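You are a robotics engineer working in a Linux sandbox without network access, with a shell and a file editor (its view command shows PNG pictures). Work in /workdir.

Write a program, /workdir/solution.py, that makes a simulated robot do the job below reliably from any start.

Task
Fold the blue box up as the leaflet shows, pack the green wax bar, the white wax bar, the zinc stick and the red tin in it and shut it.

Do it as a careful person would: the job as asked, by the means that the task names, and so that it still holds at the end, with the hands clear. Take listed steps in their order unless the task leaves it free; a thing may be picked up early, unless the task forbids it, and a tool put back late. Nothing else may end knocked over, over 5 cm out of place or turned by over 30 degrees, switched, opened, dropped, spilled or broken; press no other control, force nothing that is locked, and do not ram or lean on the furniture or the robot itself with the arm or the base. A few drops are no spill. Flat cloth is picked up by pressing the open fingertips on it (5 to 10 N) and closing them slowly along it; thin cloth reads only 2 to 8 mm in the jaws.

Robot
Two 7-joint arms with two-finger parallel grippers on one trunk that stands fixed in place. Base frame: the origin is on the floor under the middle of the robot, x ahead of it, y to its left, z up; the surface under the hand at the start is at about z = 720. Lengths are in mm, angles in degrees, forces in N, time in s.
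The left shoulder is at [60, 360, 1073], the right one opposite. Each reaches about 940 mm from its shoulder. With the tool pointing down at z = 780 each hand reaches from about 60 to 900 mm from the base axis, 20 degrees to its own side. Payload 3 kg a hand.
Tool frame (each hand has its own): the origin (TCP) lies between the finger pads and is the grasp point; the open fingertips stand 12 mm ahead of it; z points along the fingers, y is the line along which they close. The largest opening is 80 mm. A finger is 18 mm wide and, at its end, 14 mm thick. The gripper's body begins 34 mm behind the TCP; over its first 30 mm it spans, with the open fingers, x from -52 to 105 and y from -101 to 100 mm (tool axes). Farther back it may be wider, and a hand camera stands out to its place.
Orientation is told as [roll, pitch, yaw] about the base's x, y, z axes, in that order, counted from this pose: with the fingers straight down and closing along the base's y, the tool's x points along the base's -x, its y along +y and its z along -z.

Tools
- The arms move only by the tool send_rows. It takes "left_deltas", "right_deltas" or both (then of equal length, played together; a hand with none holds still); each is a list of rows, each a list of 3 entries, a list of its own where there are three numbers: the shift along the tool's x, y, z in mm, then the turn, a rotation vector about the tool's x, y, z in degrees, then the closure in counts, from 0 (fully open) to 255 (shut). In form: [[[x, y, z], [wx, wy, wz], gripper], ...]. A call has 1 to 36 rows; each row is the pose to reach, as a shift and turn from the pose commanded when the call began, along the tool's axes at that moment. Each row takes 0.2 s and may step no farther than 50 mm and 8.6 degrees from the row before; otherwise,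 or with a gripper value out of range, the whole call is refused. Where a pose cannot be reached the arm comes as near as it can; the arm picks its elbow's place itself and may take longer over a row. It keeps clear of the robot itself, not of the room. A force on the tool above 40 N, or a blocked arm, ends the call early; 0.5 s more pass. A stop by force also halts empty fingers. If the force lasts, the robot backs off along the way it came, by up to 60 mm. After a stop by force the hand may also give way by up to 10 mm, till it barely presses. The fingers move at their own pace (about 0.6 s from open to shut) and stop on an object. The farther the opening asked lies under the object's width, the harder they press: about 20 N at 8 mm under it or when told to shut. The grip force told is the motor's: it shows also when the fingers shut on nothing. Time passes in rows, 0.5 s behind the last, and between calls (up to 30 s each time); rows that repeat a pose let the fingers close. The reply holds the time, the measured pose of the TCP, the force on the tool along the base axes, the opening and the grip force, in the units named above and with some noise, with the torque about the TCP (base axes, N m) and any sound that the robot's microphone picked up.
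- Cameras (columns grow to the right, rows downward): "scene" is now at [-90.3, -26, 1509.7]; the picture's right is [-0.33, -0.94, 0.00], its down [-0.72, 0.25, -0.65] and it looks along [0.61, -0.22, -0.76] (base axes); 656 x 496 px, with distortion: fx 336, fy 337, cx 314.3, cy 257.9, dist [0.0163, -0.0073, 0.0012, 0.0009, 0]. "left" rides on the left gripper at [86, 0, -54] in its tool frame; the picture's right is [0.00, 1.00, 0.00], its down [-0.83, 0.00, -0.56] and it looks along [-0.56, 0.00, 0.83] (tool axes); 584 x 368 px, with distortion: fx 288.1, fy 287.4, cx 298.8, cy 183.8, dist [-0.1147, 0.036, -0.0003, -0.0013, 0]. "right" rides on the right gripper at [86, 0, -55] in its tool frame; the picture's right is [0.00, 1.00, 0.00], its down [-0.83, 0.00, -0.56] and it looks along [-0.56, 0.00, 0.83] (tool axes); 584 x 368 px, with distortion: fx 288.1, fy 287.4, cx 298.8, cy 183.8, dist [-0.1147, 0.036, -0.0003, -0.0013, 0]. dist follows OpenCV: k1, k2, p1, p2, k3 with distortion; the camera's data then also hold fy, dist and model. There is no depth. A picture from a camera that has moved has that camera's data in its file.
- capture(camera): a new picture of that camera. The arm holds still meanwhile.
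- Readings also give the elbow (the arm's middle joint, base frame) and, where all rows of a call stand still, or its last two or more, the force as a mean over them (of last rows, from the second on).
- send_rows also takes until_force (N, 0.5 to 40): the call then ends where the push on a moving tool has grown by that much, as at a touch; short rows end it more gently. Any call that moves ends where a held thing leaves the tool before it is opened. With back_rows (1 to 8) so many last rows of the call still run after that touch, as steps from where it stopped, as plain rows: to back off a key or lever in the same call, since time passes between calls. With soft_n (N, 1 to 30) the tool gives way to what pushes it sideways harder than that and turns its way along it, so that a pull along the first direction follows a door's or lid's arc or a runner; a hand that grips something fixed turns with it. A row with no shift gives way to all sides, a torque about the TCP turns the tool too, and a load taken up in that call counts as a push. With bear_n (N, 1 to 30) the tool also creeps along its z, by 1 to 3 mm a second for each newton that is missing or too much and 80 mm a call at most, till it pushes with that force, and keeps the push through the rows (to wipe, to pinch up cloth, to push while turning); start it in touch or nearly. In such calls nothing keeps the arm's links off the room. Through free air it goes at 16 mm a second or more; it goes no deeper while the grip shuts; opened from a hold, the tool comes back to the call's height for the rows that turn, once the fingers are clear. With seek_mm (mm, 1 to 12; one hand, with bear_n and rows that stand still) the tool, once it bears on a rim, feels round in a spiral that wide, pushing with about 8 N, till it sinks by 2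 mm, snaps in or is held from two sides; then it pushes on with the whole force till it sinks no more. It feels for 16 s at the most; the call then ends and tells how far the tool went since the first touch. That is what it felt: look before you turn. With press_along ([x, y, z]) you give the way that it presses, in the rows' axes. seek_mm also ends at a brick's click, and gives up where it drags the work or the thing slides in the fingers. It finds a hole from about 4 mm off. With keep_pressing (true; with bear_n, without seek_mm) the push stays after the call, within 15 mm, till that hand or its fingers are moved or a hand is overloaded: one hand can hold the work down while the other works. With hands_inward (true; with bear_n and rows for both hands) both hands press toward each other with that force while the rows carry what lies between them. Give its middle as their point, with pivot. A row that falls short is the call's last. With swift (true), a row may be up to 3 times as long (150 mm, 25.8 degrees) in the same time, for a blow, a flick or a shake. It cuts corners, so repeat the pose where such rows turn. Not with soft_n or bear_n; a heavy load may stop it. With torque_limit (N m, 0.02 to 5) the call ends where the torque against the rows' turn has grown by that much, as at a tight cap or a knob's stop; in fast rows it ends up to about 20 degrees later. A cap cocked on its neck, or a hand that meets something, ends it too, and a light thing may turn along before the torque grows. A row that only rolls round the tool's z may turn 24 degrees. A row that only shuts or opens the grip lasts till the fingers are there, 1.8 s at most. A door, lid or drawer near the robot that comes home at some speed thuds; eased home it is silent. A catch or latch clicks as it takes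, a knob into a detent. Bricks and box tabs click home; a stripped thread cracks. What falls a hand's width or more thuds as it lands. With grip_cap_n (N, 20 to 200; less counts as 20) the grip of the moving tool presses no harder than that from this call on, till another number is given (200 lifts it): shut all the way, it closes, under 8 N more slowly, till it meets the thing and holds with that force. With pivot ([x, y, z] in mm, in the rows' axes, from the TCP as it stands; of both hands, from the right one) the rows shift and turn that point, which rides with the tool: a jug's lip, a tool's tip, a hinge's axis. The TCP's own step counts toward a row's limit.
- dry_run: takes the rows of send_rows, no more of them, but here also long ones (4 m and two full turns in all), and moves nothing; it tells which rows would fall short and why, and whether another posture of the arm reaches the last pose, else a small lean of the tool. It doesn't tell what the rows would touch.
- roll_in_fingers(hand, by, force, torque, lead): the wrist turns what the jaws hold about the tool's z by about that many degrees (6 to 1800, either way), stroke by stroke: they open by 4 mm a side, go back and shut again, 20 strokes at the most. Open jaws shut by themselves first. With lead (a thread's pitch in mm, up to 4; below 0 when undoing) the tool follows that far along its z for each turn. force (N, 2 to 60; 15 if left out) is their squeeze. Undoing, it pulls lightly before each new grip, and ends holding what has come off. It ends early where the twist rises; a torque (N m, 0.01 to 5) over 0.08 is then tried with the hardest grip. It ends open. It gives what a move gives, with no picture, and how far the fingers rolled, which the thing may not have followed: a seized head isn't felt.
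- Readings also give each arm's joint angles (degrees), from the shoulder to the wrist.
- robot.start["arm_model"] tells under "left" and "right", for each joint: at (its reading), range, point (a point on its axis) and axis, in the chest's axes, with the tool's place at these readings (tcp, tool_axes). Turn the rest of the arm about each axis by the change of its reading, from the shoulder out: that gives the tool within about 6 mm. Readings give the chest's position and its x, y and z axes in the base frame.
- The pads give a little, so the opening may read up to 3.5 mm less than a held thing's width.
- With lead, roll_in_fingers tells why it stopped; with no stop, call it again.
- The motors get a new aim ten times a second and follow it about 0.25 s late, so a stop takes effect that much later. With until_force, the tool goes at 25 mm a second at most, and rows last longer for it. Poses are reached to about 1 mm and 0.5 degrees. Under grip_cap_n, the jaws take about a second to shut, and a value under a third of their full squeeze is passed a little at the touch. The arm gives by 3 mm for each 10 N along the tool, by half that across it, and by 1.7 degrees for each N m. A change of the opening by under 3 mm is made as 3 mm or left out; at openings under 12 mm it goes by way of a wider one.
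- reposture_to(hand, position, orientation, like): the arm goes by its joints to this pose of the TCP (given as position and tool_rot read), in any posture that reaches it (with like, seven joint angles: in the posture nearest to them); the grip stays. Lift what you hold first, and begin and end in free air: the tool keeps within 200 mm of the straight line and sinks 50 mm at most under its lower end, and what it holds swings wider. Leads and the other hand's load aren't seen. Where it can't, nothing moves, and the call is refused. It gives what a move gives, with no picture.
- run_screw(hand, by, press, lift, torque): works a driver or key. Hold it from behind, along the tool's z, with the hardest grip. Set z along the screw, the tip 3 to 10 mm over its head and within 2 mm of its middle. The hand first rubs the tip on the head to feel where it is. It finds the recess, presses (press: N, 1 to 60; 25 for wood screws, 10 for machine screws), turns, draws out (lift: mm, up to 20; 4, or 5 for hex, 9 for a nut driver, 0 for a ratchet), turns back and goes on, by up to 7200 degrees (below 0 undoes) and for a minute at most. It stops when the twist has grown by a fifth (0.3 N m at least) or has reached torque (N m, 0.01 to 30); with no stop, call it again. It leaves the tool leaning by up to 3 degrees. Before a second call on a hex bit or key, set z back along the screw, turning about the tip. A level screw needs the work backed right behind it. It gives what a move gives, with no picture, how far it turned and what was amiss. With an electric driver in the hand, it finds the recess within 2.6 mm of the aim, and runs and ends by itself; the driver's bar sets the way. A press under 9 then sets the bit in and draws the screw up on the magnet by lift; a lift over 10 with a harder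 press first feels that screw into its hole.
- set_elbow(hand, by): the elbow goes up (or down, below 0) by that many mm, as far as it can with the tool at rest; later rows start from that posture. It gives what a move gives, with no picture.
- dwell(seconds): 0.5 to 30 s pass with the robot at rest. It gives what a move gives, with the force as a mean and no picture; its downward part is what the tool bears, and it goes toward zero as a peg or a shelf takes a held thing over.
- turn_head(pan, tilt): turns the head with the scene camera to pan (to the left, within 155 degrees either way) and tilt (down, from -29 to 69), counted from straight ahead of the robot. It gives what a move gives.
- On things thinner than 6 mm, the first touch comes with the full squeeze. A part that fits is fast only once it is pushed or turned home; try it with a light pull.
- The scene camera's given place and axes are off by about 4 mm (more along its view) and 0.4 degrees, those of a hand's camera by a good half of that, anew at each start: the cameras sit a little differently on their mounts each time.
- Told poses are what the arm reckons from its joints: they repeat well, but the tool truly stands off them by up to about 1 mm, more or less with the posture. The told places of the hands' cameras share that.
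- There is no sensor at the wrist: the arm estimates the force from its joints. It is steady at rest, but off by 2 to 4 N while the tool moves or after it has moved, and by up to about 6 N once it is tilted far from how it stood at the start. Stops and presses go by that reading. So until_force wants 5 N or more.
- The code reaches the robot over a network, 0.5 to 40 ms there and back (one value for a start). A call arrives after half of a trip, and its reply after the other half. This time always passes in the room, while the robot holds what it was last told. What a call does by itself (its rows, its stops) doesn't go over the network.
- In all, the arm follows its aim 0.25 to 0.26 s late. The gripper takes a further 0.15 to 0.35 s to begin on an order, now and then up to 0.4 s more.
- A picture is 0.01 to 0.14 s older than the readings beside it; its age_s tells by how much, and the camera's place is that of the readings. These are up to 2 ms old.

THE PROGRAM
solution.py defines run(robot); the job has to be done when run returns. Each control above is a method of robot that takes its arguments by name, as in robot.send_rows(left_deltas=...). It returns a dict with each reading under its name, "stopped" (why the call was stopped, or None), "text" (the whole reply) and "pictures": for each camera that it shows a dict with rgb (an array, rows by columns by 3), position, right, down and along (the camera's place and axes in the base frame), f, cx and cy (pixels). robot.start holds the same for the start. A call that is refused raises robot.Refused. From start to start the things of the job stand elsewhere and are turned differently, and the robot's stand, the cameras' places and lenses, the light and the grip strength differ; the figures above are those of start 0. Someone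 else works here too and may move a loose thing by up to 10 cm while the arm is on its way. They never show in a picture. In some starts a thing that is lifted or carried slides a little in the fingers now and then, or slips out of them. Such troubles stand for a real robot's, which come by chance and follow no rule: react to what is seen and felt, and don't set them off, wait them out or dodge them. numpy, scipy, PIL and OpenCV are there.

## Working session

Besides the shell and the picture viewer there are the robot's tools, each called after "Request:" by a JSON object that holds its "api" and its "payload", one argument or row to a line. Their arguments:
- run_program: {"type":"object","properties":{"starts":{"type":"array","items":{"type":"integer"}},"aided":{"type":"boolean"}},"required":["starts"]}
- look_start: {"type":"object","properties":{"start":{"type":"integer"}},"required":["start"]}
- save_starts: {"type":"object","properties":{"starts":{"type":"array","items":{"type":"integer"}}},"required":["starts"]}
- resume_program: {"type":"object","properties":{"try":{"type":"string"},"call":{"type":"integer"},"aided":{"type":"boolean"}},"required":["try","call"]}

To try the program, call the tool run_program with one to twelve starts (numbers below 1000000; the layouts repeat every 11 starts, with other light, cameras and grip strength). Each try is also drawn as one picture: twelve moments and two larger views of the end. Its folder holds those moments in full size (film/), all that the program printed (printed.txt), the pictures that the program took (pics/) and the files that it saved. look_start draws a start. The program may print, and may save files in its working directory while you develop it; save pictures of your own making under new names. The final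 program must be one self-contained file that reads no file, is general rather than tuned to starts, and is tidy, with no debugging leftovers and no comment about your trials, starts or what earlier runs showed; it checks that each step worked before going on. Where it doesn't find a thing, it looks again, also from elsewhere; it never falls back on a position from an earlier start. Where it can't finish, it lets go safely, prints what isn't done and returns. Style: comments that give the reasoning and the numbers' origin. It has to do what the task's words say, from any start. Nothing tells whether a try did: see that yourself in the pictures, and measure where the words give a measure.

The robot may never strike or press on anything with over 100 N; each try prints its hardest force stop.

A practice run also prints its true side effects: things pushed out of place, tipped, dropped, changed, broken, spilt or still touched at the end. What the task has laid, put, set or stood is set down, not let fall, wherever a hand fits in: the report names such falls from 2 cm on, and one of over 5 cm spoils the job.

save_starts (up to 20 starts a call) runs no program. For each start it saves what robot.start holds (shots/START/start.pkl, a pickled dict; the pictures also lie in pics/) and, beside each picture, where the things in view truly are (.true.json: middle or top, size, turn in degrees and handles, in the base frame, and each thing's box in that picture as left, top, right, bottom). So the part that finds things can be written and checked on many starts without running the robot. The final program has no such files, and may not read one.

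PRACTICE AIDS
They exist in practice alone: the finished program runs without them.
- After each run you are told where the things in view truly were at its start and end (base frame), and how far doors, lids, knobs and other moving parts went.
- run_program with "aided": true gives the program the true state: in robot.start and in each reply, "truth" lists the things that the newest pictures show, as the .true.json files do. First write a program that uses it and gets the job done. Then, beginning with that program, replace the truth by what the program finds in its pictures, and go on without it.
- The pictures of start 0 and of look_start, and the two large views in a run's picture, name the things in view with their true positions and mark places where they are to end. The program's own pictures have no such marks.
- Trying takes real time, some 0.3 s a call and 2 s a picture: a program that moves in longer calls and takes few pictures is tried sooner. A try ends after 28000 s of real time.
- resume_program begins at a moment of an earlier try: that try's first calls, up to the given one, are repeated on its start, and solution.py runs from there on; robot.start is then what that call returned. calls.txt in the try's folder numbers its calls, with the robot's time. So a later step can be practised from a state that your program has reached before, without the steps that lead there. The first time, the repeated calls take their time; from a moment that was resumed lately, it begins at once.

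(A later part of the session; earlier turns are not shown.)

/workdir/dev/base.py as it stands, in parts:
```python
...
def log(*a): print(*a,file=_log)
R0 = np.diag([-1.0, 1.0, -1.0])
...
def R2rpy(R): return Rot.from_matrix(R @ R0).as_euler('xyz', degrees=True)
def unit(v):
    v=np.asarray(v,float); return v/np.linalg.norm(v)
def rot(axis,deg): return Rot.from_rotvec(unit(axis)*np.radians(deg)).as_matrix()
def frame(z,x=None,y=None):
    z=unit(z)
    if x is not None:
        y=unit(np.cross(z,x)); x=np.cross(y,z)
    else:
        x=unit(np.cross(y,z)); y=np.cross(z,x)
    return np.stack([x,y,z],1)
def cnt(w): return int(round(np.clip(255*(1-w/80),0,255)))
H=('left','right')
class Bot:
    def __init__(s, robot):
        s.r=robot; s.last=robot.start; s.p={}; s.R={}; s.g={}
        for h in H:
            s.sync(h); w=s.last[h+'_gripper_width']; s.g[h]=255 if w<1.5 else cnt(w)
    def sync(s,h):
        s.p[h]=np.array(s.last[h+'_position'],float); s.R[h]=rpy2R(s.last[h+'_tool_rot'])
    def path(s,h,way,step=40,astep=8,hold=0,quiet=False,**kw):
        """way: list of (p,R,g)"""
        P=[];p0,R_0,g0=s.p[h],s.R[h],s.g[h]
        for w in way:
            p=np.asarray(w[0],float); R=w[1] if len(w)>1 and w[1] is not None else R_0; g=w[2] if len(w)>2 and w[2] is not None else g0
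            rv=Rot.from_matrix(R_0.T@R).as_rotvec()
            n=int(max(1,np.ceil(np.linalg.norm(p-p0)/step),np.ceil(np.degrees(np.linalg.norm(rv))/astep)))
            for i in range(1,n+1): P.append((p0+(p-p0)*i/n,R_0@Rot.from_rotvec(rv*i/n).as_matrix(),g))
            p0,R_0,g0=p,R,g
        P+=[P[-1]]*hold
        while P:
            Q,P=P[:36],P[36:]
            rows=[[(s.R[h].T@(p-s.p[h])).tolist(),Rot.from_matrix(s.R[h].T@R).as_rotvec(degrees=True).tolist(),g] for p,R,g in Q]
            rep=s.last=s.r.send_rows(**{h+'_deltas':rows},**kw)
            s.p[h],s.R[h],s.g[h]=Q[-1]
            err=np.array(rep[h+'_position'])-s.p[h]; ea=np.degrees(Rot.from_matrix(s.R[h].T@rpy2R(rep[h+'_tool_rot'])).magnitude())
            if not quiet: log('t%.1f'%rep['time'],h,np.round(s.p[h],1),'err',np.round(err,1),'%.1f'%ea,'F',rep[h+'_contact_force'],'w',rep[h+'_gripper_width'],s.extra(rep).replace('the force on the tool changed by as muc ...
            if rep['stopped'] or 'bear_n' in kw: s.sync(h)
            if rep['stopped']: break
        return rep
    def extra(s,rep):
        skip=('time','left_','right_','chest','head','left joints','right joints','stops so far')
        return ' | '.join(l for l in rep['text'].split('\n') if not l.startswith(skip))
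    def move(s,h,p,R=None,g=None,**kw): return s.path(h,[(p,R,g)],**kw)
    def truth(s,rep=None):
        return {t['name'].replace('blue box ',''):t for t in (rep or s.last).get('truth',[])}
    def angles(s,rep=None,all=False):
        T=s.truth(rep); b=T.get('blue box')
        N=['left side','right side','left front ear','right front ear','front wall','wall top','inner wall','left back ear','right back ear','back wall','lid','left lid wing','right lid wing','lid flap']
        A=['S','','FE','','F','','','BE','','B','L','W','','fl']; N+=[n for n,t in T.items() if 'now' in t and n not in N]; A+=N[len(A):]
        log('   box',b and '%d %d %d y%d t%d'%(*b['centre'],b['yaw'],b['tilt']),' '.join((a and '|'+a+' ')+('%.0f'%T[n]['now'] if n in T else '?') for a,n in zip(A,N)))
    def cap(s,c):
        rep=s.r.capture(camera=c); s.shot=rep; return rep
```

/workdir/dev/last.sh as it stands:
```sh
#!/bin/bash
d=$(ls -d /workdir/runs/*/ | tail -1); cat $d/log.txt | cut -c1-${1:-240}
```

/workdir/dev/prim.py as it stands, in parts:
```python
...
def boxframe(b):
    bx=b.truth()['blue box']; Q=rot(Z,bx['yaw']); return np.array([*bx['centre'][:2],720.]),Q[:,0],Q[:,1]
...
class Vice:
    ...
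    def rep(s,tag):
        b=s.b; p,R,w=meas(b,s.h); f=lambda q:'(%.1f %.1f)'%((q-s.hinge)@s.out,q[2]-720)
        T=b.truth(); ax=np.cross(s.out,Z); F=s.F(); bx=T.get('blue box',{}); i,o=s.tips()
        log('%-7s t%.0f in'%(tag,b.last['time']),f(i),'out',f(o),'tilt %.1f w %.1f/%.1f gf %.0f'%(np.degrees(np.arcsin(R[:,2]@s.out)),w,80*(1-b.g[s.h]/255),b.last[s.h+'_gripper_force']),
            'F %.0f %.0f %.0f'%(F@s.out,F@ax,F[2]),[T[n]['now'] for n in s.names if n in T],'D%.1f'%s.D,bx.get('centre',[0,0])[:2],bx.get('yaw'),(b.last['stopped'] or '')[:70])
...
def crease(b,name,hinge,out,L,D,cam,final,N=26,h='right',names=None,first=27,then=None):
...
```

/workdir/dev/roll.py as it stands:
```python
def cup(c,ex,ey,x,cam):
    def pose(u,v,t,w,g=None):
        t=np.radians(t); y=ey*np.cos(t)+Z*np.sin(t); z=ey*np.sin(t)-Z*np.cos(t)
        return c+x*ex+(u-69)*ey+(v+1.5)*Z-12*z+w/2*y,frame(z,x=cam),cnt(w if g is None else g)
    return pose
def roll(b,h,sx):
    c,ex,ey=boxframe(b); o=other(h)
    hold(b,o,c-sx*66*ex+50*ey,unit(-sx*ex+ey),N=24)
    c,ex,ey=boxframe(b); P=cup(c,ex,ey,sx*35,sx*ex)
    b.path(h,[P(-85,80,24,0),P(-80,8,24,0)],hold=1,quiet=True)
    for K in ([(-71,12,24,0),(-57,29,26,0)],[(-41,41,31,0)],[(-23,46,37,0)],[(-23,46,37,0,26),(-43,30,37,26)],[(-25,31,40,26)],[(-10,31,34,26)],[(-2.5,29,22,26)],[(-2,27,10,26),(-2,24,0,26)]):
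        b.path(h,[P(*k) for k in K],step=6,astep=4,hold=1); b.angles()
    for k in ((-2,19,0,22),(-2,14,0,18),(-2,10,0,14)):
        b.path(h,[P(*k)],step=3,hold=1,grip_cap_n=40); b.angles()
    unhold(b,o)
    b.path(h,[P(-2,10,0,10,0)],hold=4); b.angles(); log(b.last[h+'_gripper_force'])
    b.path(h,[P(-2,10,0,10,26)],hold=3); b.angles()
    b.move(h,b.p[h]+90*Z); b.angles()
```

```bash
cd /workdir
python3 - <<'EOF'
s=open('dev/base.py').read()
s=s.replace("            if rep['stopped']: break\n","            if 'out of reach' in rep['text']: log('REACH',h,np.round(s.p[h]),s.extra(rep)[:200]); raise Halt\n            if rep['stopped']: break\n")
s=s.replace("class Bot:","class Halt(Exception): pass\nSH={'left':np.array([60,360.]),'right':np.array([60,-360.])}\nclass Bot:")
s+='''    def heading(s,h,p,R):
        """yaw of the tool, unwrapped into the span that the last joint covers"""
        d=p[:2]-SH[h]; mid=np.degrees(np.arctan2(d[1],d[0]))+(45 if h=='right' else -45)
        Q=R@R0; y=np.degrees(np.arctan2(Q[1,0]-Q[0,1],Q[0,0]+Q[1,1]))
        return mid+(y-mid+180)%360-180,abs((y-mid+180)%360-180)
    def fly(s,h,p,R,g=None,z=850):
        p0,R_0=s.p[h],s.R[h]; up=np.array([0,0,1.]); y0,y1=s.heading(h,p0,R_0)[0],s.heading(h,p,R)[0]
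        a,c=np.array([*p0[:2],max(z,p0[2])]),np.array([*p[:2],max(z,p[2])])
        T0,T1=rot(up,-y0)@R_0,rot(up,-y1)@R; rv=Rot.from_matrix(T0.T@T1).as_rotvec(); n=int(abs(y1-y0)/45)+1
        way=[(a,)]+[(a+(c-a)*i/n,rot(up,y0+(y1-y0)*i/n)@T0@Rot.from_rotvec(rv*i/n).as_matrix(),g) for i in range(1,n+1)]+[(p,)]
        return s.path(h,way,quiet=True,astep=8.4)
'''
open('dev/base.py','w').write(s)
EOF
cat > dev/two.py <<'EOF'
def other(h): return 'left' if h=='right' else 'right'
def hold(b,h,p,cam,N=24,w=0):
    R=frame(-Z,x=cam); b.fly(h,p+20*Z,R,cnt(w),z=815); b.move(h,p+20*Z,hold=1,quiet=True); F0=np.array(b.last[h+'_contact_force'])
    b.move(h,p+11*Z,step=3,hold=1,quiet=True); press(b,h,N,F0)
def press(b,h,N,F0,n=3):
    for i in range(n):
        e=np.array([0,0,N])-(np.array(b.last[h+'_contact_force'])-F0)
        if i and abs(e[2])<2.5 and np.linalg.norm(e[:2])<3.5: break
        b.move(h,b.p[h]-e*np.array([.3,.3,.42]),step=4,hold=2,quiet=True)
    log('hold',h,np.round(np.array(b.last[h+'_contact_force'])-F0,1)); b.angles()
def unhold(b,h,away):
    p=np.array(b.last[h+'_position']); b.move(h,p+4*Z,step=4,quiet=True); b.path(h,[(p+70*Z,),(p+110*Z+away,)],quiet=True)
def ear2(b,h,sx,sy,final=158,lean=11,r=35,tip=10,tilt=10):
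    c,ex,ey=boxframe(b); A=-sx*ex; B=-sy*ey; O=c+sx*91.5*ex+sy*66.5*ey+1.5*Z
    def at(e,gap=0):
        t=np.radians(np.interp(e,[70,130],[tilt,0])); l=np.radians(np.interp(e,[0,30,90,140],[18,10,10,17])); m=A*np.cos(l)+Z*np.sin(l)
        R=frame(A*np.sin(t)-Z*np.cos(t),x=-A)
        pts=np.array([R@[sa*9,0,12-z]+hw*B for sa in(-1,1) for hw,z in((14,0),(14,15),(21,38-tip))])+(tip+12-1.5)*Z
        e=np.radians(e); d=-np.cos(e)*B+np.sin(e)*m; n=-np.sin(e)*B-np.cos(e)*m
        w=np.exp(-(pts@n)/2); k=w@pts/w.sum()
        q=O+np.linalg.solve([d,n,Z],[r-k@d,1.5+gap-np.min(pts@n),0]); q[2]=720+tip+12; return q,R
    b.fly(h,*at(0,9),255,z=815)
    for E in (np.arange(0,46,15),np.arange(60,91,10),np.linspace(100,final,6)):
        b.path(h,[at(e) for e in E],step=8,hold=1,quiet=True); b.angles()
    b.path(h,[at(e) for e in np.arange(final-15,60,-15)],step=10,hold=1,quiet=True)
    b.move(h,b.p[h]+75*Z,quiet=True); b.angles()
def best(b,h,p,y):
    return min((frame(-Z,y=k*y) for k in(1,-1)),key=lambda R:b.heading(h,p,R)[1])
def carry(b,name,to,toy=None,h='right',floor=720,tips=12,room=12):
    t=b.truth()[name]; p=np.array([*t['centre'][:2],720+tips+12]); w=t['size'][1]
    R=best(b,h,p,rot(Z,t['yaw'])[:,1]); b.fly(h,p,R,cnt(min(80,w+24)))
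    b.path(h,[(p,R,cnt(w-10))],hold=4,grip_cap_n=20,quiet=True); w=b.last[h+'_gripper_width']
    q=np.array([*to,floor+tips+12]); R=R if toy is None else best(b,h,q,toy)
    b.fly(h,q+8*Z,R); b.move(h,q,step=3,hold=1,quiet=True); b.path(h,[(q,R,cnt(w+room))],hold=3,quiet=True); b.move(h,q+80*Z,quiet=True)
    log(name,w,b.truth().get(name,{}).get('centre'))
def tow(b,sx,stations,h='right',lean=12):
    c,ex,ey=boxframe(b); y0=b.truth()['blue box']['yaw']; l=np.radians(lean); z=-Z*np.cos(l)-sx*ex*np.sin(l)
    p=c+sx*91.5*ex+1.5*Z-34*z; Rs=[frame(z,x=k*ey) for k in(1,-1)]
    at=lambda R,x,y,yaw:(np.array([x,y,720])+rot(Z,yaw-y0)@(p-c),rot(Z,yaw-y0)@R)
    R=min(Rs,key=lambda R:max(b.heading(h,*at(R,*s))[1] for s in [(*c[:2],y0)]+stations))
    b.fly(h,p-25*z,R,cnt(26)); b.move(h,p,step=10,quiet=True); b.path(h,[(p,R,255)],hold=4,grip_cap_n=20); b.angles()
    way=[]; s0=np.array([*c[:2],y0])
    for s in stations:
        way+=[at(R,*(s0+(np.array(s)-s0)*i/12)) for i in range(1,13)]; s0=np.array(s)
    b.path(h,way,step=15,astep=5,hold=2); b.angles()
    b.path(h,[(b.p[h],None,cnt(26))],hold=3,quiet=True); b.move(h,b.p[h]-60*b.R[h][:,2],quiet=True); b.angles()
EOF
cat dev/base.py dev/prim.py dev/two.py dev/roll.py > solution.py; cat >> solution.py <<'EOF'
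def run(robot):
  try:
    b=Bot(robot); b.cap('scene')
    for n,to in (('green wax bar',(790,-640)),('white wax bar',(690,-740)),('zinc stick',(880,-520))):
        b.move('right',np.array([450,-600,1000.])); b.cap('scene'); carry(b,n,to)
    b.move('right',np.array([450,-600,1000.])); b.cap('scene')
    tow(b,1,[(545,-200,-166)])
    b.cap('scene')
    for sx in (-1,1):
        c,ex,ey=boxframe(b)
        hold(b,'right',c-sx*58*ex+45*ey,-sx*ex,N=16)
        ear2(b,'left',sx,-1)
        b.move('left',b.p['left']-140*ey+30*Z,quiet=True)
        unhold(b,'right',60*ey)
    b.cap('scene'); b.angles()
  except Halt: pass
EOF
```

```text
(no output)
```

Request:
{"api": "resume_program", "payload": {
  "try": "020_start7",
  "call": 56,
  "aided": true
}}

```text
start 7: the program ran to its end; ended at 188 s after 22 calls; force stops 0; side effects: kit zinc is still touched; picture: runs/026_start7/film.png
truly, at the start (base frame, mm): blue box middle [628.0, -283.0, 721.0], turned -91.0 degrees; green wax bar middle [508.0, -56.0, 732.0], turned -62.0 degrees; blue box inside top [629.0, -283.0, 723.0], turned -91.0 degrees; white wax bar middle [599.0, 6.0, 732.0], turned 4.0 degrees; zinc stick middle [561.0, -484.0, 733.0], turned 80.0 degrees; red tin middle [762.0, -463.0, 731.0], turned 30.0 degrees; blue box left side middle [630.0, -172.0, 721.0], turned to 0.0 degrees (shut 90.0, open 0.0); blue box left front ear middle [540.0, -171.0, 721.0], turned to 0.0 degrees (shut 90.0, open 0.0); blue box left back ear middle [718.0, -174.0, 721.0], turned to 0.0 degrees (shut 90.0, open 0.0); blue box right front ear middle [536.0, -393.0, 721.0], turned to 0.0 degrees (shut 90.0, open 0.0); blue box inner wall middle [494.0, -281.0, 721.0], turned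 to 0.0 degrees (shut 90.0, open 0.0); blue box left lid wing middle [804.0, -185.0, 721.0], turned to 0.0 degrees (shut 90.0, open 0.0); blue box wall top middle [516.0, -281.0, 721.0], turned to -0.0 degrees (shut 90.0, open 0.0); blue box front wall middle [539.0, -282.0, 721.0], turned to -0.0 degrees (shut 90.0, open 0.0); blue box right side middle [626.0, -394.0, 721.0], turned to 0.0 degrees (shut 90.0, open 0.0); blue box back wall middle [716.0, -285.0, 721.0], turned to -0.0 degrees (shut 90.0, open 0.0)
truly, at the end (base frame, mm): blue box middle [575.0, -262.0, 722.0], turned -95.0 degrees; green wax bar middle [790.0, -640.0, 732.0], turned -62.0 degrees; blue box inside top [577.0, -263.0, 723.0], turned -95.0 degrees; white wax bar middle [690.0, -740.0, 732.0], turned 4.0 degrees; zinc stick middle [850.0, -518.0, 838.0], turned 80.0 degrees; red tin middle [762.0, -463.0, 731.0], turned 30.0 degrees; blue box right lid wing middle [740.0, -380.0, 722.0], turned to 0.0 degrees (shut 90.0, open 0.0); blue box lid flap middle [826.0, -286.0, 722.0], turned to 0.0 degrees (shut 90.0, open 0.0); blue box right back ear middle [654.0, -368.0, 740.0], turned to -1.2 degrees (shut 90.0, open 0.0); blue box lid middle [747.0, -279.0, 721.0], turned to 0.0 degrees (shut 90.0, open 0.0); blue box back wall middle [664.0, -271.0, 721.0], turned to -0.0 degrees (shut 90.0, open 0.0); blue box right side middle [566.0, -359.0, 740.0], turned to 73.3 degrees (shut 90.0, open 0.0); blue box left lid wing middle [759.0, -178.0, 722.0], turned to 0.0 degrees (shut 90.0, open 0.0); blue box left back ear middle [672.0, -174.0, 740.0], turned to -1.1 degrees (shut 90.0, open 0.0); blue box right front ear middle [477.0, -351.0, 740.0], turned to -1.2 degrees (shut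 90.0, open 0.0)
truly, parts that move: blue box left side turns from 90 (shut) to 0 (open) degrees: 0 at the start, 0 to 74 on the way, 74 at the end; blue box left front ear turns from 90 (shut) to 0 (open) degrees: 0 at the start, -1.1 to 0 on the way, -1.1 at the end; blue box left back ear turns from 90 (shut) to 0 (open) degrees: 0 at the start, -1.1 to 0 on the way, -1.1 at the end; blue box right front ear turns from 90 (shut) to 0 (open) degrees: 0 at the start, -1.2 to 0 on the way, -1.2 at the end; blue box inner wall turns from 90 (shut) to 0 (open) degrees: 0 at the start, 0 to 0 on the way, -0 at the end; blue box left lid wing turns from 90 (shut) to 0 (open) degrees: 0 at the start, 0 to 0 on the way, 0 at the end; blue box wall top turns from 90 (shut) to 0 (open) degrees: -0 at the start, -0 to -0 on the way, -0 at the end; blue box front wall turns from 90 (shut) to 0 (open) degrees: -0 at the start, -0 to 0.1 on the way, 0.1 at the end
```

```bash
cd /workdir && dev/last.sh
```

```text
t139.0 right [ 450. -600. 1000.] err [0.5 0.4 1.9] 0.3 F [2.0, 2.1, 2.3] w 66.4 
green wax bar 46.8 [790.0, -640.0, 732.0]
t158.7 right [ 450. -600. 1000.] err [ 0.4 -0.1  0.1] 0.4 F [1.2, 1.2, 0.5] w 58.8 
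white wax bar 46.8 [690.0, -740.0, 732.0]
t178.9 right [ 450. -600. 1000.] err [0.5 1.1 1.8] 0.4 F [1.3, 1.3, 0.3] w 58.8 
REACH right [ 880. -520.  752.] right hand out of reach, approached as far as the arm can: row 12 (row 12: the arm is stretched; short by 30.0 mm and 0.0 degrees)
```

```bash
cd /workdir && sed -i "s/('zinc stick',(880,-520))/('zinc stick',(600,-690))/" solution.py
```

```text
(no output)
```

Request:
{"api": "resume_program", "payload": {
  "try": "020_start7",
  "call": 56,
  "aided": true
}}

```text
start 7: the program ran to its end; ended at 230 s after 42 calls; force stops 0; side effects: kit box is still touched; kit box left front ear is still touched; picture: runs/027_start7/film.png
truly, at the start (base frame, mm): blue box middle [628.0, -283.0, 721.0], turned -91.0 degrees; green wax bar middle [508.0, -56.0, 732.0], turned -62.0 degrees; blue box inside top [629.0, -283.0, 723.0], turned -91.0 degrees; white wax bar middle [599.0, 6.0, 732.0], turned 4.0 degrees; zinc stick middle [561.0, -484.0, 733.0], turned 80.0 degrees; red tin middle [762.0, -463.0, 731.0], turned 30.0 degrees; blue box left side middle [630.0, -172.0, 721.0], turned to 0.0 degrees (shut 90.0, open 0.0); blue box left front ear middle [540.0, -171.0, 721.0], turned to 0.0 degrees (shut 90.0, open 0.0); blue box left back ear middle [718.0, -174.0, 721.0], turned to 0.0 degrees (shut 90.0, open 0.0); blue box right front ear middle [536.0, -393.0, 721.0], turned to 0.0 degrees (shut 90.0, open 0.0); blue box inner wall middle [494.0, -281.0, 721.0], turned to 0.0 degrees (shut 90.0, open 0.0); blue box left lid wing middle [804.0, -185.0, 721.0], turned to 0.0 degrees (shut 90.0, open 0.0); blue box wall top middle [516.0, -281.0, 721.0], turned to -0.0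 degrees (shut 90.0, open 0.0); blue box front wall middle [539.0, -282.0, 721.0], turned to -0.0 degrees (shut 90.0, open 0.0); blue box right side middle [626.0, -394.0, 721.0], turned to 0.0 degrees (shut 90.0, open 0.0); blue box back wall middle [716.0, -285.0, 721.0], turned to -0.0 degrees (shut 90.0, open 0.0)
truly, at the end (base frame, mm): blue box middle [546.0, -197.0, 721.0], turned -166.0 degrees; green wax bar middle [790.0, -640.0, 732.0], turned -62.0 degrees; blue box inside top [547.0, -198.0, 723.0], turned -166.0 degrees; white wax bar middle [689.0, -740.0, 732.0], turned 4.0 degrees; blue box left front ear middle [595.0, -115.0, 741.0], turned to 87.4 degrees (shut 90.0, open 0.0); blue box right back ear middle [474.0, -306.0, 740.0], turned to -1.2 degrees (shut 90.0, open 0.0); blue box right side middle [452.0, -221.0, 740.0], turned to 73.5 degrees (shut 90.0, open 0.0); blue box front wall middle [525.0, -111.0, 722.0], turned to 0.1 degrees (shut 90.0, open 0.0); blue box wall top middle [519.0, -89.0, 722.0], turned to -0.0 degrees (shut 90.0, open 0.0); blue box back wall middle [568.0, -283.0, 721.0], turned to 0.0 degrees (shut 90.0, open 0.0); blue box inner wall middle [513.0, -67.0, 722.0], turned to -0.0 degrees (shut 90.0, open 0.0); blue box left side middle [635.0, -174.0, 741.0], turned to 89.7 degrees (shut 90.0, open 0.0); blue box right lid wing middle [491.0, -391.0, 722.0], turned to 0.0 degrees (shut 90.0, open 0.0); blue box lid middle [589.0, -364.0, 722.0], turned to 0.0 degrees (shut 90.0, open 0.0); blue box right front ear middle [430.0, -134.0, 740.0], turned to -1.2 degrees (shut 90.0, open 0.0); blue box left back ear middle [657.0, -260.0, 741.0], turned to -1.1 degrees (shut 90.0, open 0.0)
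truly, parts that move: blue box left side turns from 90 (shut) to 0 (open) degrees: 0 at the start, 0 to 89.8 on the way, 89.7 at the end; blue box left front ear turns from 90 (shut) to 0 (open) degrees: 0 at the start, -1.1 to 87.6 on the way, 87.4 at the end; blue box left back ear turns from 90 (shut) to 0 (open) degrees: 0 at the start, -1.1 to 0 on the way, -1.1 at the end; blue box right front ear turns from 90 (shut) to 0 (open) degrees: 0 at the start, -1.2 to 0 on the way, -1.2 at the end; blue box inner wall turns from 90 (shut) to 0 (open) degrees: 0 at the start, 0 to 0 on the way, -0 at the end; blue box left lid wing turns from 90 (shut) to 0 (open) degrees: 0 at the start, 0 to 0 on the way, 0 at the end; blue box wall top turns from 90 (shut) to 0 (open) degrees: -0 at the start, -0 to -0 on the way, -0 at the end; blue box front wall turns from 90 (shut) to 0 (open) degrees: -0 at the start, -0 to 0.1 on the way, 0.1 at the end
```

```bash
cd /workdir && dev/last.sh; grep -n capture runs/027*/calls.txt | tail -3
```

```text
t139.8 right [ 450. -600. 1000.] err [1.7 1.4 1.1] 0.4 F [0.5, 1.9, 1.0] w 66.4 
green wax bar 46.8 [790.0, -640.0, 732.0]
t160.4 right [ 450. -600. 1000.] err [0.2 0.6 2.1] 0.2 F [0.8, 1.6, -0.3] w 58.8 
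white wax bar 46.8 [689.0, -740.0, 732.0]
t180.4 right [ 450. -600. 1000.] err [0.3 0.7 1.7] 0.4 F [0.8, 0.2, -0.3] w 58.8 
zinc stick 26.0 [600.0, -691.0, 733.0]
t195.8 right [ 450. -600. 1000.] err [1.1 0.  1.1] 0.1 F [1.3, 0.4, 0.1] w 38.0 
t203.1 right [ 566.4 -360.2  754.8] err [ 0.3 -0.   1.3] 0.2 F [2.0, 1.9, 1.9] w 2.4 
   box 574 -261 722 y-95 t0 |S 74 78 |FE ? -1 |F 0 -0 -0 |BE ? -1 |B 0 |L 0 |W ? 0 |fl ?
t208.8 right [ 449.4 -223.8  754.8] err [0.3 0.1 1.5] 0.1 F [2.7, 0.2, -0.4] w 2.4 
   box 546 -197 722 y-166 t0 |S 74 78 |FE ? -1 |F 0 -0 -0 |BE ? -1 |B 0 |L 0 |W ? 0 |fl ?
   box 546 -197 722 y-166 t0 |S 74 74 |FE ? -1 |F 0 -0 -0 |BE ? -1 |B -0 |L 0 |W ? 0 |fl ?
hold right [-3.4  0.2 17.2]
   box 546 -197 721 y-166 t0 |S 74 ? |FE -1 -1 |F 0 -0 -0 |BE -1 ? |B 0 |L 0 |W 0 0 |fl ?
   box 546 -197 721 y-166 t0 |S 86 ? |FE 38 -1 |F 0 -0 -0 |BE -1 ? |B 0 |L 0 |W 0 0 |fl ?
   box 546 -197 721 y-166 t0 |S 90 ? |FE 88 -1 |F 0 -0 -0 |BE -1 ? |B 0 |L 0 |W 0 0 |fl ?
REACH left [ 602. -132.  742.] left hand out of reach, approached as far as the arm can: row 1 (row 1: the arm would meet the other arm; short by 7.0 mm and 2.0 degrees)
75:75 180.4 s capture
83:83 195.8 s capture
90:90 211.6 s capture
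```

```bash
cd /workdir && ls runs/027_start7/film; python3 -c "
import cv2,glob
f=sorted(glob.glob('runs/027_start7/film/*')); print(f[-3:])
im=cv2.imread('runs/027_start7/film.png'); cv2.imwrite('/tmp/o.png',im[600:])"
```

```text
00_135s.png
01_136s.png
02_140s.png
03_157s.png
04_160s.png
05_174s.png
06_180s.png
07_191s.png
08_196s.png
09_212s.png
10_224s.png
11_230s.png
['runs/027_start7/film/09_212s.png', 'runs/027_start7/film/10_224s.png', 'runs/027_start7/film/11_230s.png']
```

View /tmp/o.png

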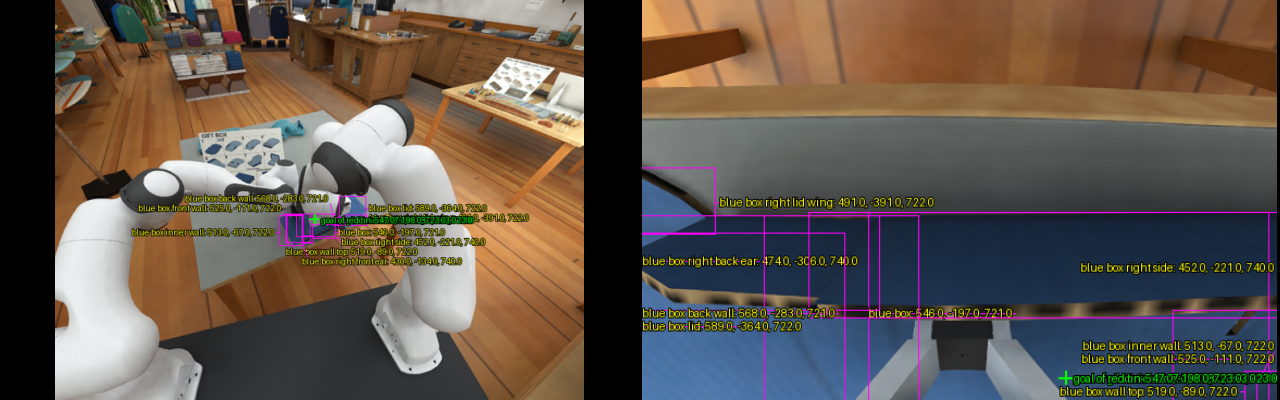

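```bash
cd /workdir && sed -n '90,104p' runs/027_start7/calls.txt | tr '\n' ';'; cat dev/base.py dev/prim.py dev/two.py dev/roll.py > solution.py; cat >> solution.py <<'EOF'
import re
def run(robot):
    b=Bot(robot); Q=rot(Z,-166); ex,ey=Q[:,0],Q[:,1]
    log(b.last['text'])
    pr=b.p['right']
    first=True
    for name,cam in (('cam far',-ex),('cam front',-ey),('cam near',ex)):
      out=[]
      for az in (-180,-160,-140,-120,-90,-60,-40,-20,0):
        d=ex*np.cos(np.radians(az))+ey*np.sin(np.radians(az)); R=frame(-Z,x=cam)
        D=list(range(260,60,-7)); P=[(np.array([450,50,900.]),R)]+[(pr+d*D[0]+60*Z,R)]+[(pr+d*r+10*Z,R) for r in D]
        rows=[[(b.R['left'].T@(p-b.p['left'])).tolist(),Rot.from_matrix(b.R['left'].T@R).as_rotvec(degrees=True).tolist(),255] for p,R in P]
        t=robot.dry_run(left_deltas=rows)['text']
        if first: log(t[:900]); first=False
        m=re.findall(r'row (\d+)[^;)]*other arm',t)
        out.append((az,D[int(m[0])-3] if m else t[:60]))
      log(name,out)
EOF
```

```text
90 211.6 s capture;91 215.2 s send_rows;92 216.2 s send_rows;93 217.5 s send_rows;94 218.7 s send_rows;95 223.8 s send_rows;96 226.6 s send_rows;97 229.3 s send_rows;98 230.1 s send_rows;
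```

Request:
{"api": "resume_program", "payload": {
  "try": "027_start7",
  "call": 94,
  "aided": true
}}

```text
start 7: the program ran to its end; ended at 220 s after 27 calls; force stops 0; side effects: kit box is still touched; picture: runs/028_start7/film.png
truly, at the start (base frame, mm): blue box middle [628.0, -283.0, 721.0], turned -91.0 degrees; green wax bar middle [508.0, -56.0, 732.0], turned -62.0 degrees; blue box inside top [629.0, -283.0, 723.0], turned -91.0 degrees; white wax bar middle [599.0, 6.0, 732.0], turned 4.0 degrees; zinc stick middle [561.0, -484.0, 733.0], turned 80.0 degrees; red tin middle [762.0, -463.0, 731.0], turned 30.0 degrees; blue box left side middle [630.0, -172.0, 721.0], turned to 0.0 degrees (shut 90.0, open 0.0); blue box left front ear middle [540.0, -171.0, 721.0], turned to 0.0 degrees (shut 90.0, open 0.0); blue box left back ear middle [718.0, -174.0, 721.0], turned to 0.0 degrees (shut 90.0, open 0.0); blue box right front ear middle [536.0, -393.0, 721.0], turned to 0.0 degrees (shut 90.0, open 0.0); blue box inner wall middle [494.0, -281.0, 721.0], turned to 0.0 degrees (shut 90.0, open 0.0); blue box left lid wing middle [804.0, -185.0, 721.0], turned to 0.0 degrees (shut 90.0, open 0.0); blue box wall top middle [516.0, -281.0, 721.0], turned to -0.0 degrees (shut 90.0, open 0.0); blue box front wall middle [539.0, -282.0, 721.0], turned to -0.0 degrees (shut 90.0, open 0.0); blue box right side middle [626.0, -394.0, 721.0], turned to 0.0 degrees (shut 90.0, open 0.0); blue box back wall middle [716.0, -285.0, 721.0], turned to -0.0 degrees (shut 90.0, open 0.0)
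truly, at the end (base frame, mm): blue box middle [546.0, -197.0, 721.0], turned -166.0 degrees; green wax bar middle [790.0, -640.0, 732.0], turned -62.0 degrees; blue box inside top [546.0, -199.0, 723.0], turned -166.0 degrees; white wax bar middle [689.0, -740.0, 732.0], turned 4.0 degrees; blue box right back ear middle [473.0, -306.0, 740.0], turned to -1.2 degrees (shut 90.0, open 0.0); blue box right side middle [452.0, -221.0, 740.0], turned to 73.5 degrees (shut 90.0, open 0.0); blue box back wall middle [568.0, -283.0, 721.0], turned to 0.0 degrees (shut 90.0, open 0.0); blue box right lid wing middle [490.0, -391.0, 722.0], turned to 0.0 degrees (shut 90.0, open 0.0); blue box lid middle [588.0, -364.0, 722.0], turned to 0.0 degrees (shut 90.0, open 0.0); blue box right front ear middle [429.0, -134.0, 740.0], turned to -1.2 degrees (shut 90.0, open 0.0); blue box front wall middle [524.0, -111.0, 722.0], turned to 0.1 degrees (shut 90.0, open 0.0); blue box left side middle [640.0, -173.0, 740.0], turned to 73.7 degrees (shut 90.0, open 0.0); blue box left back ear middle [662.0, -258.0, 740.0], turned to -1.1 degrees (shut 90.0, open 0.0); blue box wall top middle [519.0, -89.0, 722.0], turned to -0.0 degrees (shut 90.0, open 0.0); blue box inner wall middle [513.0, -67.0, 722.0], turned to -0.0 degrees (shut 90.0, open 0.0); blue box left front ear middle [618.0, -86.0, 740.0], turned to -1.1 degrees (shut 90.0, open 0.0)
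truly, parts that move: blue box left side turns from 90 (shut) to 0 (open) degrees: 0 at the start, 0 to 74 on the way, 73.7 at the end; blue box left front ear turns from 90 (shut) to 0 (open) degrees: 0 at the start, -1.1 to 0 on the way, -1.1 at the end; blue box left back ear turns from 90 (shut) to 0 (open) degrees: 0 at the start, -1.1 to 0 on the way, -1.1 at the end; blue box right front ear turns from 90 (shut) to 0 (open) degrees: 0 at the start, -1.2 to 0 on the way, -1.2 at the end; blue box inner wall turns from 90 (shut) to 0 (open) degrees: 0 at the start, 0 to 0 on the way, -0 at the end; blue box left lid wing turns from 90 (shut) to 0 (open) degrees: 0 at the start, 0 to 0 on the way, 0 at the end; blue box wall top turns from 90 (shut) to 0 (open) degrees: -0 at the start, -0 to -0 on the way, -0 at the end; blue box front wall turns from 90 (shut) to 0 (open) degrees: -0 at the start, -0 to 0.1 on the way, 0.1 at the end
```

```bash
cd /workdir && dev/last.sh 1000
```

```text
time: 218.7
left_position: [449.6, 200.0, 1049.7]
left_tool_rot: [0.0, 0.0, 0.0]
left_contact_force: [1.7, -0.7, 1.3]
left_mean force: [1.63, -0.61, 1.34]
left_torque: [-0.08, 0.22, 0.38]
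left_gripper_width: 80.0
left_gripper_force: 0.1
left_joint angles: [22.5, -20.4, -0.2, 143.6, -0.1, 56.8, 22.4]
left_elbow: [29.9, 373.0, 1398.0]
right_position: [501.8, -255.0, 735.0]
right_tool_rot: [0.0, 0.2, 13.8]
right_contact_force: [-4.0, 1.5, 17.4]
right_mean force: [-4.14, 1.39, 17.53]
right_torque: [-0.09, 0.05, -0.13]
right_gripper_width: 0.0
right_gripper_force: 12.5
right_joint angles: [49.2, 34.5, -26.8, 137.5, 54.0, 18.5, -39.8]
right_elbow: [244.9, -203.0, 1292.0]
right joints allow a turn about the tool's z of: [170.0, -260.0]
chest position: [-0.5, 0.1, 1072.9]
chest axes: [[1.0, 0.0, 0.0004], [0.0, 1.0, -0.0001], [-0.0004, 0.0001, 1.0]]
head pan, tilt: [-13.2, 47.2]
left hand would fall short: row 2, 3, 4, 5, 6, 7, 8, 9, 10, 11, 12, 13, 14, 15, 16, 17, 18, 19, 20, 21, 22, 23, 24, 25, 26, 27, 28, 29, 30, 31 (row 2: the arm is stretched; short by 84.0 mm and 0.0 degrees; no clear posture reaches the last pose from here)
cam far [(-180, 'left hand would fall short: row 2, 3, 4, 5, 6, 7, 8, 9, 10, '), (-160, 'left hand would fall short: row 2, 3, 4, 5, 6, 7, 8, 9, 10, '), (-140, 197), (-120, 169), (-90, 64), (-60, 64), (-40, 64), (-20, 64), (0, 64)]
cam front [(-180, 'left hand would fall short: row 2, 3, 4, 5, 6, 7, 8, 9, 10, '), (-160, 'left hand would fall short: row 2, 3, 4, 5, 6, 7, 8, 9, 10, '), (-140, 197), (-120, 169), (-90, 211), (-60, 190), (-40, 176), (-20, 64), (0, 64)]
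cam near [(-180, 'left hand would fall short: row 2, 3, 4, 5, 6, 7, 8, 9, 10, '), (-160, 'left hand would fall short: row 2, 3, 4, 5, 6, 7, 8, 9, 10, '), (-140, 204), (-120, 169), (-90, 64), (-60, 64), (-40, 64), (-20, 64), (0, 64)]
```

```bash
cd /workdir && cat dev/base.py dev/prim.py dev/two.py dev/roll.py > solution.py; cat >> solution.py <<'EOF'
import re
def run(robot):
    b=Bot(robot); Q=rot(Z,-166); ex,ey=Q[:,0],Q[:,1]
    unhold(b,'right',0*ey); pr=np.array([501.8,-255,735.])
    r=b.last=robot.set_elbow(hand='right',by=200); log(b.extra(r),r['right_joint angles'],r['right_elbow'],r['right_position'],r['time'])
    for rn,rc in (('R cam near',ex),('R cam lid',ey)):
      b.fly('right',pr+10*Z,frame(-Z,x=rc),z=800); r=b.last; log(rn,r['right_joint angles'],r['right_elbow'])
      for name,cam in (('cam far',-ex),('cam front',-ey),('cam near',ex)):
        out=[]; R=frame(-Z,x=cam); b.fly('left',np.array([480,30,850.]),R)
        for az in (-165,-150,-135,-120,-105,-90,-60,-30,0):
          d=ex*np.cos(np.radians(az))+ey*np.sin(np.radians(az))
          D=list(range(225 if az>-140 else 190,70,-5)); P=[(pr+d*230-ey*40+20*Z,R) if az>-140 else (pr-ey*220-ex*100+20*Z,R)]+[(pr+d*r+15*Z,R) for r in D]
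          rows=[[(b.R['left'].T@(p-b.p['left'])).tolist(),[0,0,0],0] for p,R in P]
          t=robot.dry_run(left_deltas=rows)['text']
          m=re.findall(r'\(row (\d+): ([^;]*)',t)
          out.append('%d:%s%s'%(az,D[int(m[0][0])-2] if int(m[0][0])>1 else 'X','' if 'other' in m[0][1] else 's') if m else '%d:ok'%az)
        log(name,*out,b.last['left_joint angles'])
EOF
```

```text
(no output)
```

Request:
{"api": "resume_program", "payload": {
  "try": "027_start7",
  "call": 94,
  "aided": false
}}

```text
start 7: the program ran to its end; ended at 254 s after 65 calls; force stops 0; side effects: none; picture: runs/029_start7/film.png
truly, at the start (base frame, mm): blue box middle [628.0, -283.0, 721.0], turned -91.0 degrees; green wax bar middle [508.0, -56.0, 732.0], turned -62.0 degrees; blue box inside top [629.0, -283.0, 723.0], turned -91.0 degrees; white wax bar middle [599.0, 6.0, 732.0], turned 4.0 degrees; zinc stick middle [561.0, -484.0, 733.0], turned 80.0 degrees; red tin middle [762.0, -463.0, 731.0], turned 30.0 degrees; blue box left side middle [630.0, -172.0, 721.0], turned to 0.0 degrees (shut 90.0, open 0.0); blue box left front ear middle [540.0, -171.0, 721.0], turned to 0.0 degrees (shut 90.0, open 0.0); blue box left back ear middle [718.0, -174.0, 721.0], turned to 0.0 degrees (shut 90.0, open 0.0); blue box right front ear middle [536.0, -393.0, 721.0], turned to 0.0 degrees (shut 90.0, open 0.0); blue box inner wall middle [494.0, -281.0, 721.0], turned to 0.0 degrees (shut 90.0, open 0.0); blue box left lid wing middle [804.0, -185.0, 721.0], turned to 0.0 degrees (shut 90.0, open 0.0); blue box wall top middle [516.0, -281.0, 721.0], turned to -0.0 degrees (shut 90.0, open 0.0); blue box front wall middle [539.0, -282.0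, 721.0], turned to -0.0 degrees (shut 90.0, open 0.0); blue box right side middle [626.0, -394.0, 721.0], turned to 0.0 degrees (shut 90.0, open 0.0); blue box back wall middle [716.0, -285.0, 721.0], turned to -0.0 degrees (shut 90.0, open 0.0)
truly, at the end (base frame, mm): blue box middle [546.0, -197.0, 722.0], turned -166.0 degrees; green wax bar middle [790.0, -640.0, 732.0], turned -62.0 degrees; blue box inside top [546.0, -199.0, 723.0], turned -166.0 degrees; white wax bar middle [689.0, -740.0, 732.0], turned 4.0 degrees; zinc stick middle [600.0, -691.0, 733.0], turned 80.0 degrees; red tin middle [762.0, -463.0, 731.0], turned 30.0 degrees; blue box right back ear middle [473.0, -306.0, 740.0], turned to -1.2 degrees (shut 90.0, open 0.0); blue box right side middle [452.0, -221.0, 740.0], turned to 73.5 degrees (shut 90.0, open 0.0); blue box back wall middle [568.0, -283.0, 722.0], turned to -0.0 degrees (shut 90.0, open 0.0); blue box right lid wing middle [490.0, -391.0, 722.0], turned to 0.0 degrees (shut 90.0, open 0.0); blue box right front ear middle [429.0, -134.0, 740.0], turned to -1.2 degrees (shut 90.0, open 0.0); blue box lid middle [588.0, -364.0, 721.0], turned to 0.0 degrees (shut 90.0, open 0.0); blue box front wall middle [524.0, -111.0, 722.0], turned to 0.1 degrees (shut 90.0, open 0.0); blue box left back ear middle [662.0, -258.0, 740.0], turned to -1.1 degrees (shut 90.0, open 0.0); blue box left side middle [640.0, -173.0, 740.0], turned to 73.7 degrees (shut 90.0, open 0.0); blue box inner wall middle [513.0, -67.0, 722.0], turned to -0.0 degrees (shut 90.0, open 0.0)
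truly, parts that move: blue box left side turns from 90 (shut) to 0 (open) degrees: 0 at the start, 0 to 73.7 on the way, 73.7 at the end; blue box left front ear turns from 90 (shut) to 0 (open) degrees: 0 at the start, -1.1 to 0 on the way, -1.1 at the end; blue box left back ear turns from 90 (shut) to 0 (open) degrees: 0 at the start, -1.1 to 0 on the way, -1.1 at the end; blue box right front ear turns from 90 (shut) to 0 (open) degrees: 0 at the start, -1.2 to 0 on the way, -1.2 at the end; blue box inner wall turns from 90 (shut) to 0 (open) degrees: 0 at the start, 0 to 0 on the way, -0 at the end; blue box left lid wing turns from 90 (shut) to 0 (open) degrees: 0 at the start, 0 to 0 on the way, 0 at the end; blue box wall top turns from 90 (shut) to 0 (open) degrees: -0 at the start, -0 to -0 on the way, -0 at the end; blue box front wall turns from 90 (shut) to 0 (open) degrees: -0 at the start, -0 to 0.1 on the way, 0.1 at the end
```

```bash
cd /workdir && dev/last.sh 1000
```

```text
right hand out of reach, approached as far as the arm can: row 1 [55.6, 14.6, -38.8, 145.3, 21.8, 25.2, -16.1] [183.0, -271.9, 1362.0] [501.5, -255.1, 838.5] 221.7
R cam near [39.8, 31.3, -19.0, 139.3, 41.7, 14.8, -31.1] [254.0, -233.0, 1302.9]
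cam far -165:190 -150:180 -135:155 -120:140 -105:175 -90:200 -60:205 -30:X 0:X [33.0, 19.0, 4.9, 130.4, -3.1, 30.9, -125.8]
cam front -165:190 -150:180 -135:160 -120:145 -105:175 -90:200 -60:205 -30:180 0:X [48.7, 19.1, -10.1, 130.5, 6.8, 31.0, -42.9]
cam near -165:190 -150:185 -135:165 -120:145 -105:175 -90:200 -60:X -30:X 0:X [64.6, 20.9, -25.4, 130.1, 17.1, 32.0, 40.1]
R cam lid [23.5, 28.9, -6.6, 141.8, 18.5, 9.9, -104.6] [269.1, -278.8, 1310.1]
cam far -165:190s -150:135 -135:125 -120:115 -105:125 -90:170 -60:215 -30:X 0:X [30.9, 18.9, 6.9, 130.7, -3.9, 30.6, -125.3]
cam front -165:190s -150:140 -135:130 -120:115 -105:130 -90:170 -60:215 -30:185 0:X [47.0, 19.0, -8.5, 130.5, 5.3, 30.9, -41.6]
cam near -165:190s -150:145 -135:140 -120:125 -105:130 -90:175 -60:215 -30:X 0:X [63.3, 20.7, -24.1, 130.2, 15.7, 31.7, 41.1]
```

```bash
cd /workdir
python3 - <<'EOF'
s=open('dev/base.py').read()
s+='''    def posture(s,h,swing=20):
        p,R=s.p[h],s.R[h]; d=p[:2]-SH[h]; k=1 if h=='right' else -1; az=k*np.degrees(np.arctan2(d[1],d[0]))
        q=list(s.last[h+'_joint angles']); q0=list(q)
        q[0]=az-swing; q[2]=swing; q[4]=-swing*.7; q[6]=az-k*s.heading(h,p,R)[0]
        s.last=s.r.reposture_to(hand=h,position=p.tolist(),orientation=R2rpy(R).tolist(),like=q)
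        log('posture',h,q0,'->',np.round(q),s.last[h+'_joint angles'],np.round(s.last[h+'_position']-p,1),s.extra(s.last))
'''
open('dev/base.py','w').write(s)
s=open('dev/two.py').read()
old=s[s.index('def hold('):s.index('def press(')]
new='''def hold(b,h,p,cam,N=24,w=0,lean=0):
    t=np.radians(lean); R=frame(-Z*np.cos(t)-cam*np.sin(t),x=cam); p=p-R@[9*(lean>0),0,12]
    b.fly(h,p+70*Z,R,cnt(w),z=815); b.posture(h); b.move(h,p+8*Z,hold=2,quiet=True); F0=np.array(b.last[h+'_contact_force'])
    b.move(h,p-2*Z,step=3,hold=2,quiet=True); press(b,h,N,F0)
'''
s=s.replace(old,new)
open('dev/two.py','w').write(s)
s=open('dev/roll.py').read()
s=s.replace("hold(b,o,c-sx*66*ex+50*ey,unit(-sx*ex+ey),N=24)","hold(b,o,c+45*ey+3*Z,ey,N=24,w=50,lean=16)").replace("P=cup(c,ex,ey,sx*35,sx*ex)","P=cup(c,ex,ey,0,sx*ex)")
s=s.replace("b.path(h,[P(-85,80,24,0),P(-80,8,24,0)],hold=1,quiet=True)","b.fly(h,*P(-84,8,24,0),z=815)").replace("unhold(b,o)","unhold(b,o,100*ey)")
s=s.replace("astep=4,hold=1); b.angles()","astep=4,hold=1,quiet=True); log(K[-1],b.last[h+'_contact_force']); b.angles()")
open('dev/roll.py','w').write(s)
EOF
cat dev/base.py dev/prim.py dev/two.py dev/roll.py > solution.py; cat >> solution.py <<'EOF'
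def run(robot):
  try:
    b=Bot(robot); b.cap('scene')
    c,ex,ey=boxframe(b)
    hold(b,'right',c+125*ey+3*Z,ey,N=20,w=80)
    for sx in (-1,1): ear2(b,'left',sx,-1)
    unhold(b,'right',100*ey)
    b.cap('scene'); c,ex,ey=boxframe(b)
    b.fly('left',c-115*ey+110*Z,frame(-Z,x=ex)); b.posture('left')
    if not crease(b,'inner wall',c-110.5*ey,-ey,42,33,-1,122,h='left',names=['front wall','wall top','inner wall'],first=46,then=[(22,122,12)]): return
    b.move('left',c-170*ey+110*Z)
    b.cap('scene'); roll(b,'left',1)
    b.cap('scene'); b.angles()
  except Halt: pass
EOF
```

```text
(no output)
```

Request:
{"api": "resume_program", "payload": {
  "try": "027_start7",
  "call": 90,
  "aided": true
}}

```text
start 7: the program ran to its end; ended at 253 s after 19 calls; force stops 0; side effects: kit box lid is still touched; picture: runs/030_start7/film.png
truly, at the start (base frame, mm): blue box middle [628.0, -283.0, 721.0], turned -91.0 degrees; green wax bar middle [508.0, -56.0, 732.0], turned -62.0 degrees; blue box inside top [629.0, -283.0, 723.0], turned -91.0 degrees; white wax bar middle [599.0, 6.0, 732.0], turned 4.0 degrees; zinc stick middle [561.0, -484.0, 733.0], turned 80.0 degrees; red tin middle [762.0, -463.0, 731.0], turned 30.0 degrees; blue box left side middle [630.0, -172.0, 721.0], turned to 0.0 degrees (shut 90.0, open 0.0); blue box left front ear middle [540.0, -171.0, 721.0], turned to 0.0 degrees (shut 90.0, open 0.0); blue box left back ear middle [718.0, -174.0, 721.0], turned to 0.0 degrees (shut 90.0, open 0.0); blue box right front ear middle [536.0, -393.0, 721.0], turned to 0.0 degrees (shut 90.0, open 0.0); blue box inner wall middle [494.0, -281.0, 721.0], turned to 0.0 degrees (shut 90.0, open 0.0); blue box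 left lid wing middle [804.0, -185.0, 721.0], turned to 0.0 degrees (shut 90.0, open 0.0); blue box wall top middle [516.0, -281.0, 721.0], turned to -0.0 degrees (shut 90.0, open 0.0); blue box front wall middle [539.0, -282.0, 721.0], turned to -0.0 degrees (shut 90.0, open 0.0); blue box right side middle [626.0, -394.0, 721.0], turned to 0.0 degrees (shut 90.0, open 0.0); blue box back wall middle [716.0, -285.0, 721.0], turned to -0.0 degrees (shut 90.0, open 0.0)
truly, at the end (base frame, mm): blue box middle [546.0, -197.0, 722.0], turned -166.0 degrees; green wax bar middle [790.0, -640.0, 732.0], turned -62.0 degrees; blue box inside top [546.0, -199.0, 723.0], turned -166.0 degrees; white wax bar middle [689.0, -740.0, 732.0], turned 4.0 degrees; zinc stick middle [600.0, -691.0, 733.0], turned 80.0 degrees; blue box back wall middle [568.0, -283.0, 721.0], turned to -0.0 degrees (shut 90.0, open 0.0); blue box lid middle [588.0, -364.0, 721.0], turned to 0.0 degrees (shut 90.0, open 0.0); blue box wall top middle [519.0, -89.0, 722.0], turned to -0.0 degrees (shut 90.0, open 0.0); blue box front wall middle [524.0, -111.0, 722.0], turned to 0.1 degrees (shut 90.0, open 0.0); blue box left back ear middle [663.0, -258.0, 739.0], turned to -1.1 degrees (shut 90.0, open 0.0); blue box inner wall middle [513.0, -67.0, 722.0], turned to -0.0 degrees (shut 90.0, open 0.0); blue box right back ear middle [471.0, -307.0, 739.0], turned to -1.2 degrees (shut 90.0, open 0.0); blue box left lid wing middle [687.0, -342.0, 722.0], turned to 0.1 degrees (shut 90.0, open 0.0); blue box right lid wing middle [490.0, -391.0, 722.0], turned to 0.1 degrees (shut 90.0, open 0.0); blue box right side middle [450.0, -221.0, 740.0], turned to 68.0 degrees (shut 90.0, open 0.0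); blue box lid flap middle [607.0, -441.0, 721.0], turned to 0.0 degrees (shut 90.0, open 0.0)
truly, parts that move: blue box left side turns from 90 (shut) to 0 (open) degrees: 0 at the start, 0 to 89 on the way, 68.7 at the end; blue box left front ear turns from 90 (shut) to 0 (open) degrees: 0 at the start, -1.1 to 155.4 on the way, 79.4 at the end; blue box left back ear turns from 90 (shut) to 0 (open) degrees: 0 at the start, -1.1 to 0 on the way, -1.1 at the end; blue box right front ear turns from 90 (shut) to 0 (open) degrees: 0 at the start, -1.2 to 154.6 on the way, 78.9 at the end; blue box inner wall turns from 90 (shut) to 0 (open) degrees: 0 at the start, 0 to 0 on the way, -0 at the end; blue box left lid wing turns from 90 (shut) to 0 (open) degrees: 0 at the start, 0 to 0.1 on the way, 0.1 at the end; blue box wall top turns from 90 (shut) to 0 (open) degrees: -0 at the start, -0 to -0 on the way, -0 at the end; blue box front wall turns from 90 (shut) to 0 (open) degrees: -0 at the start, -0 to 0.1 on the way, 0.1 at the end
```

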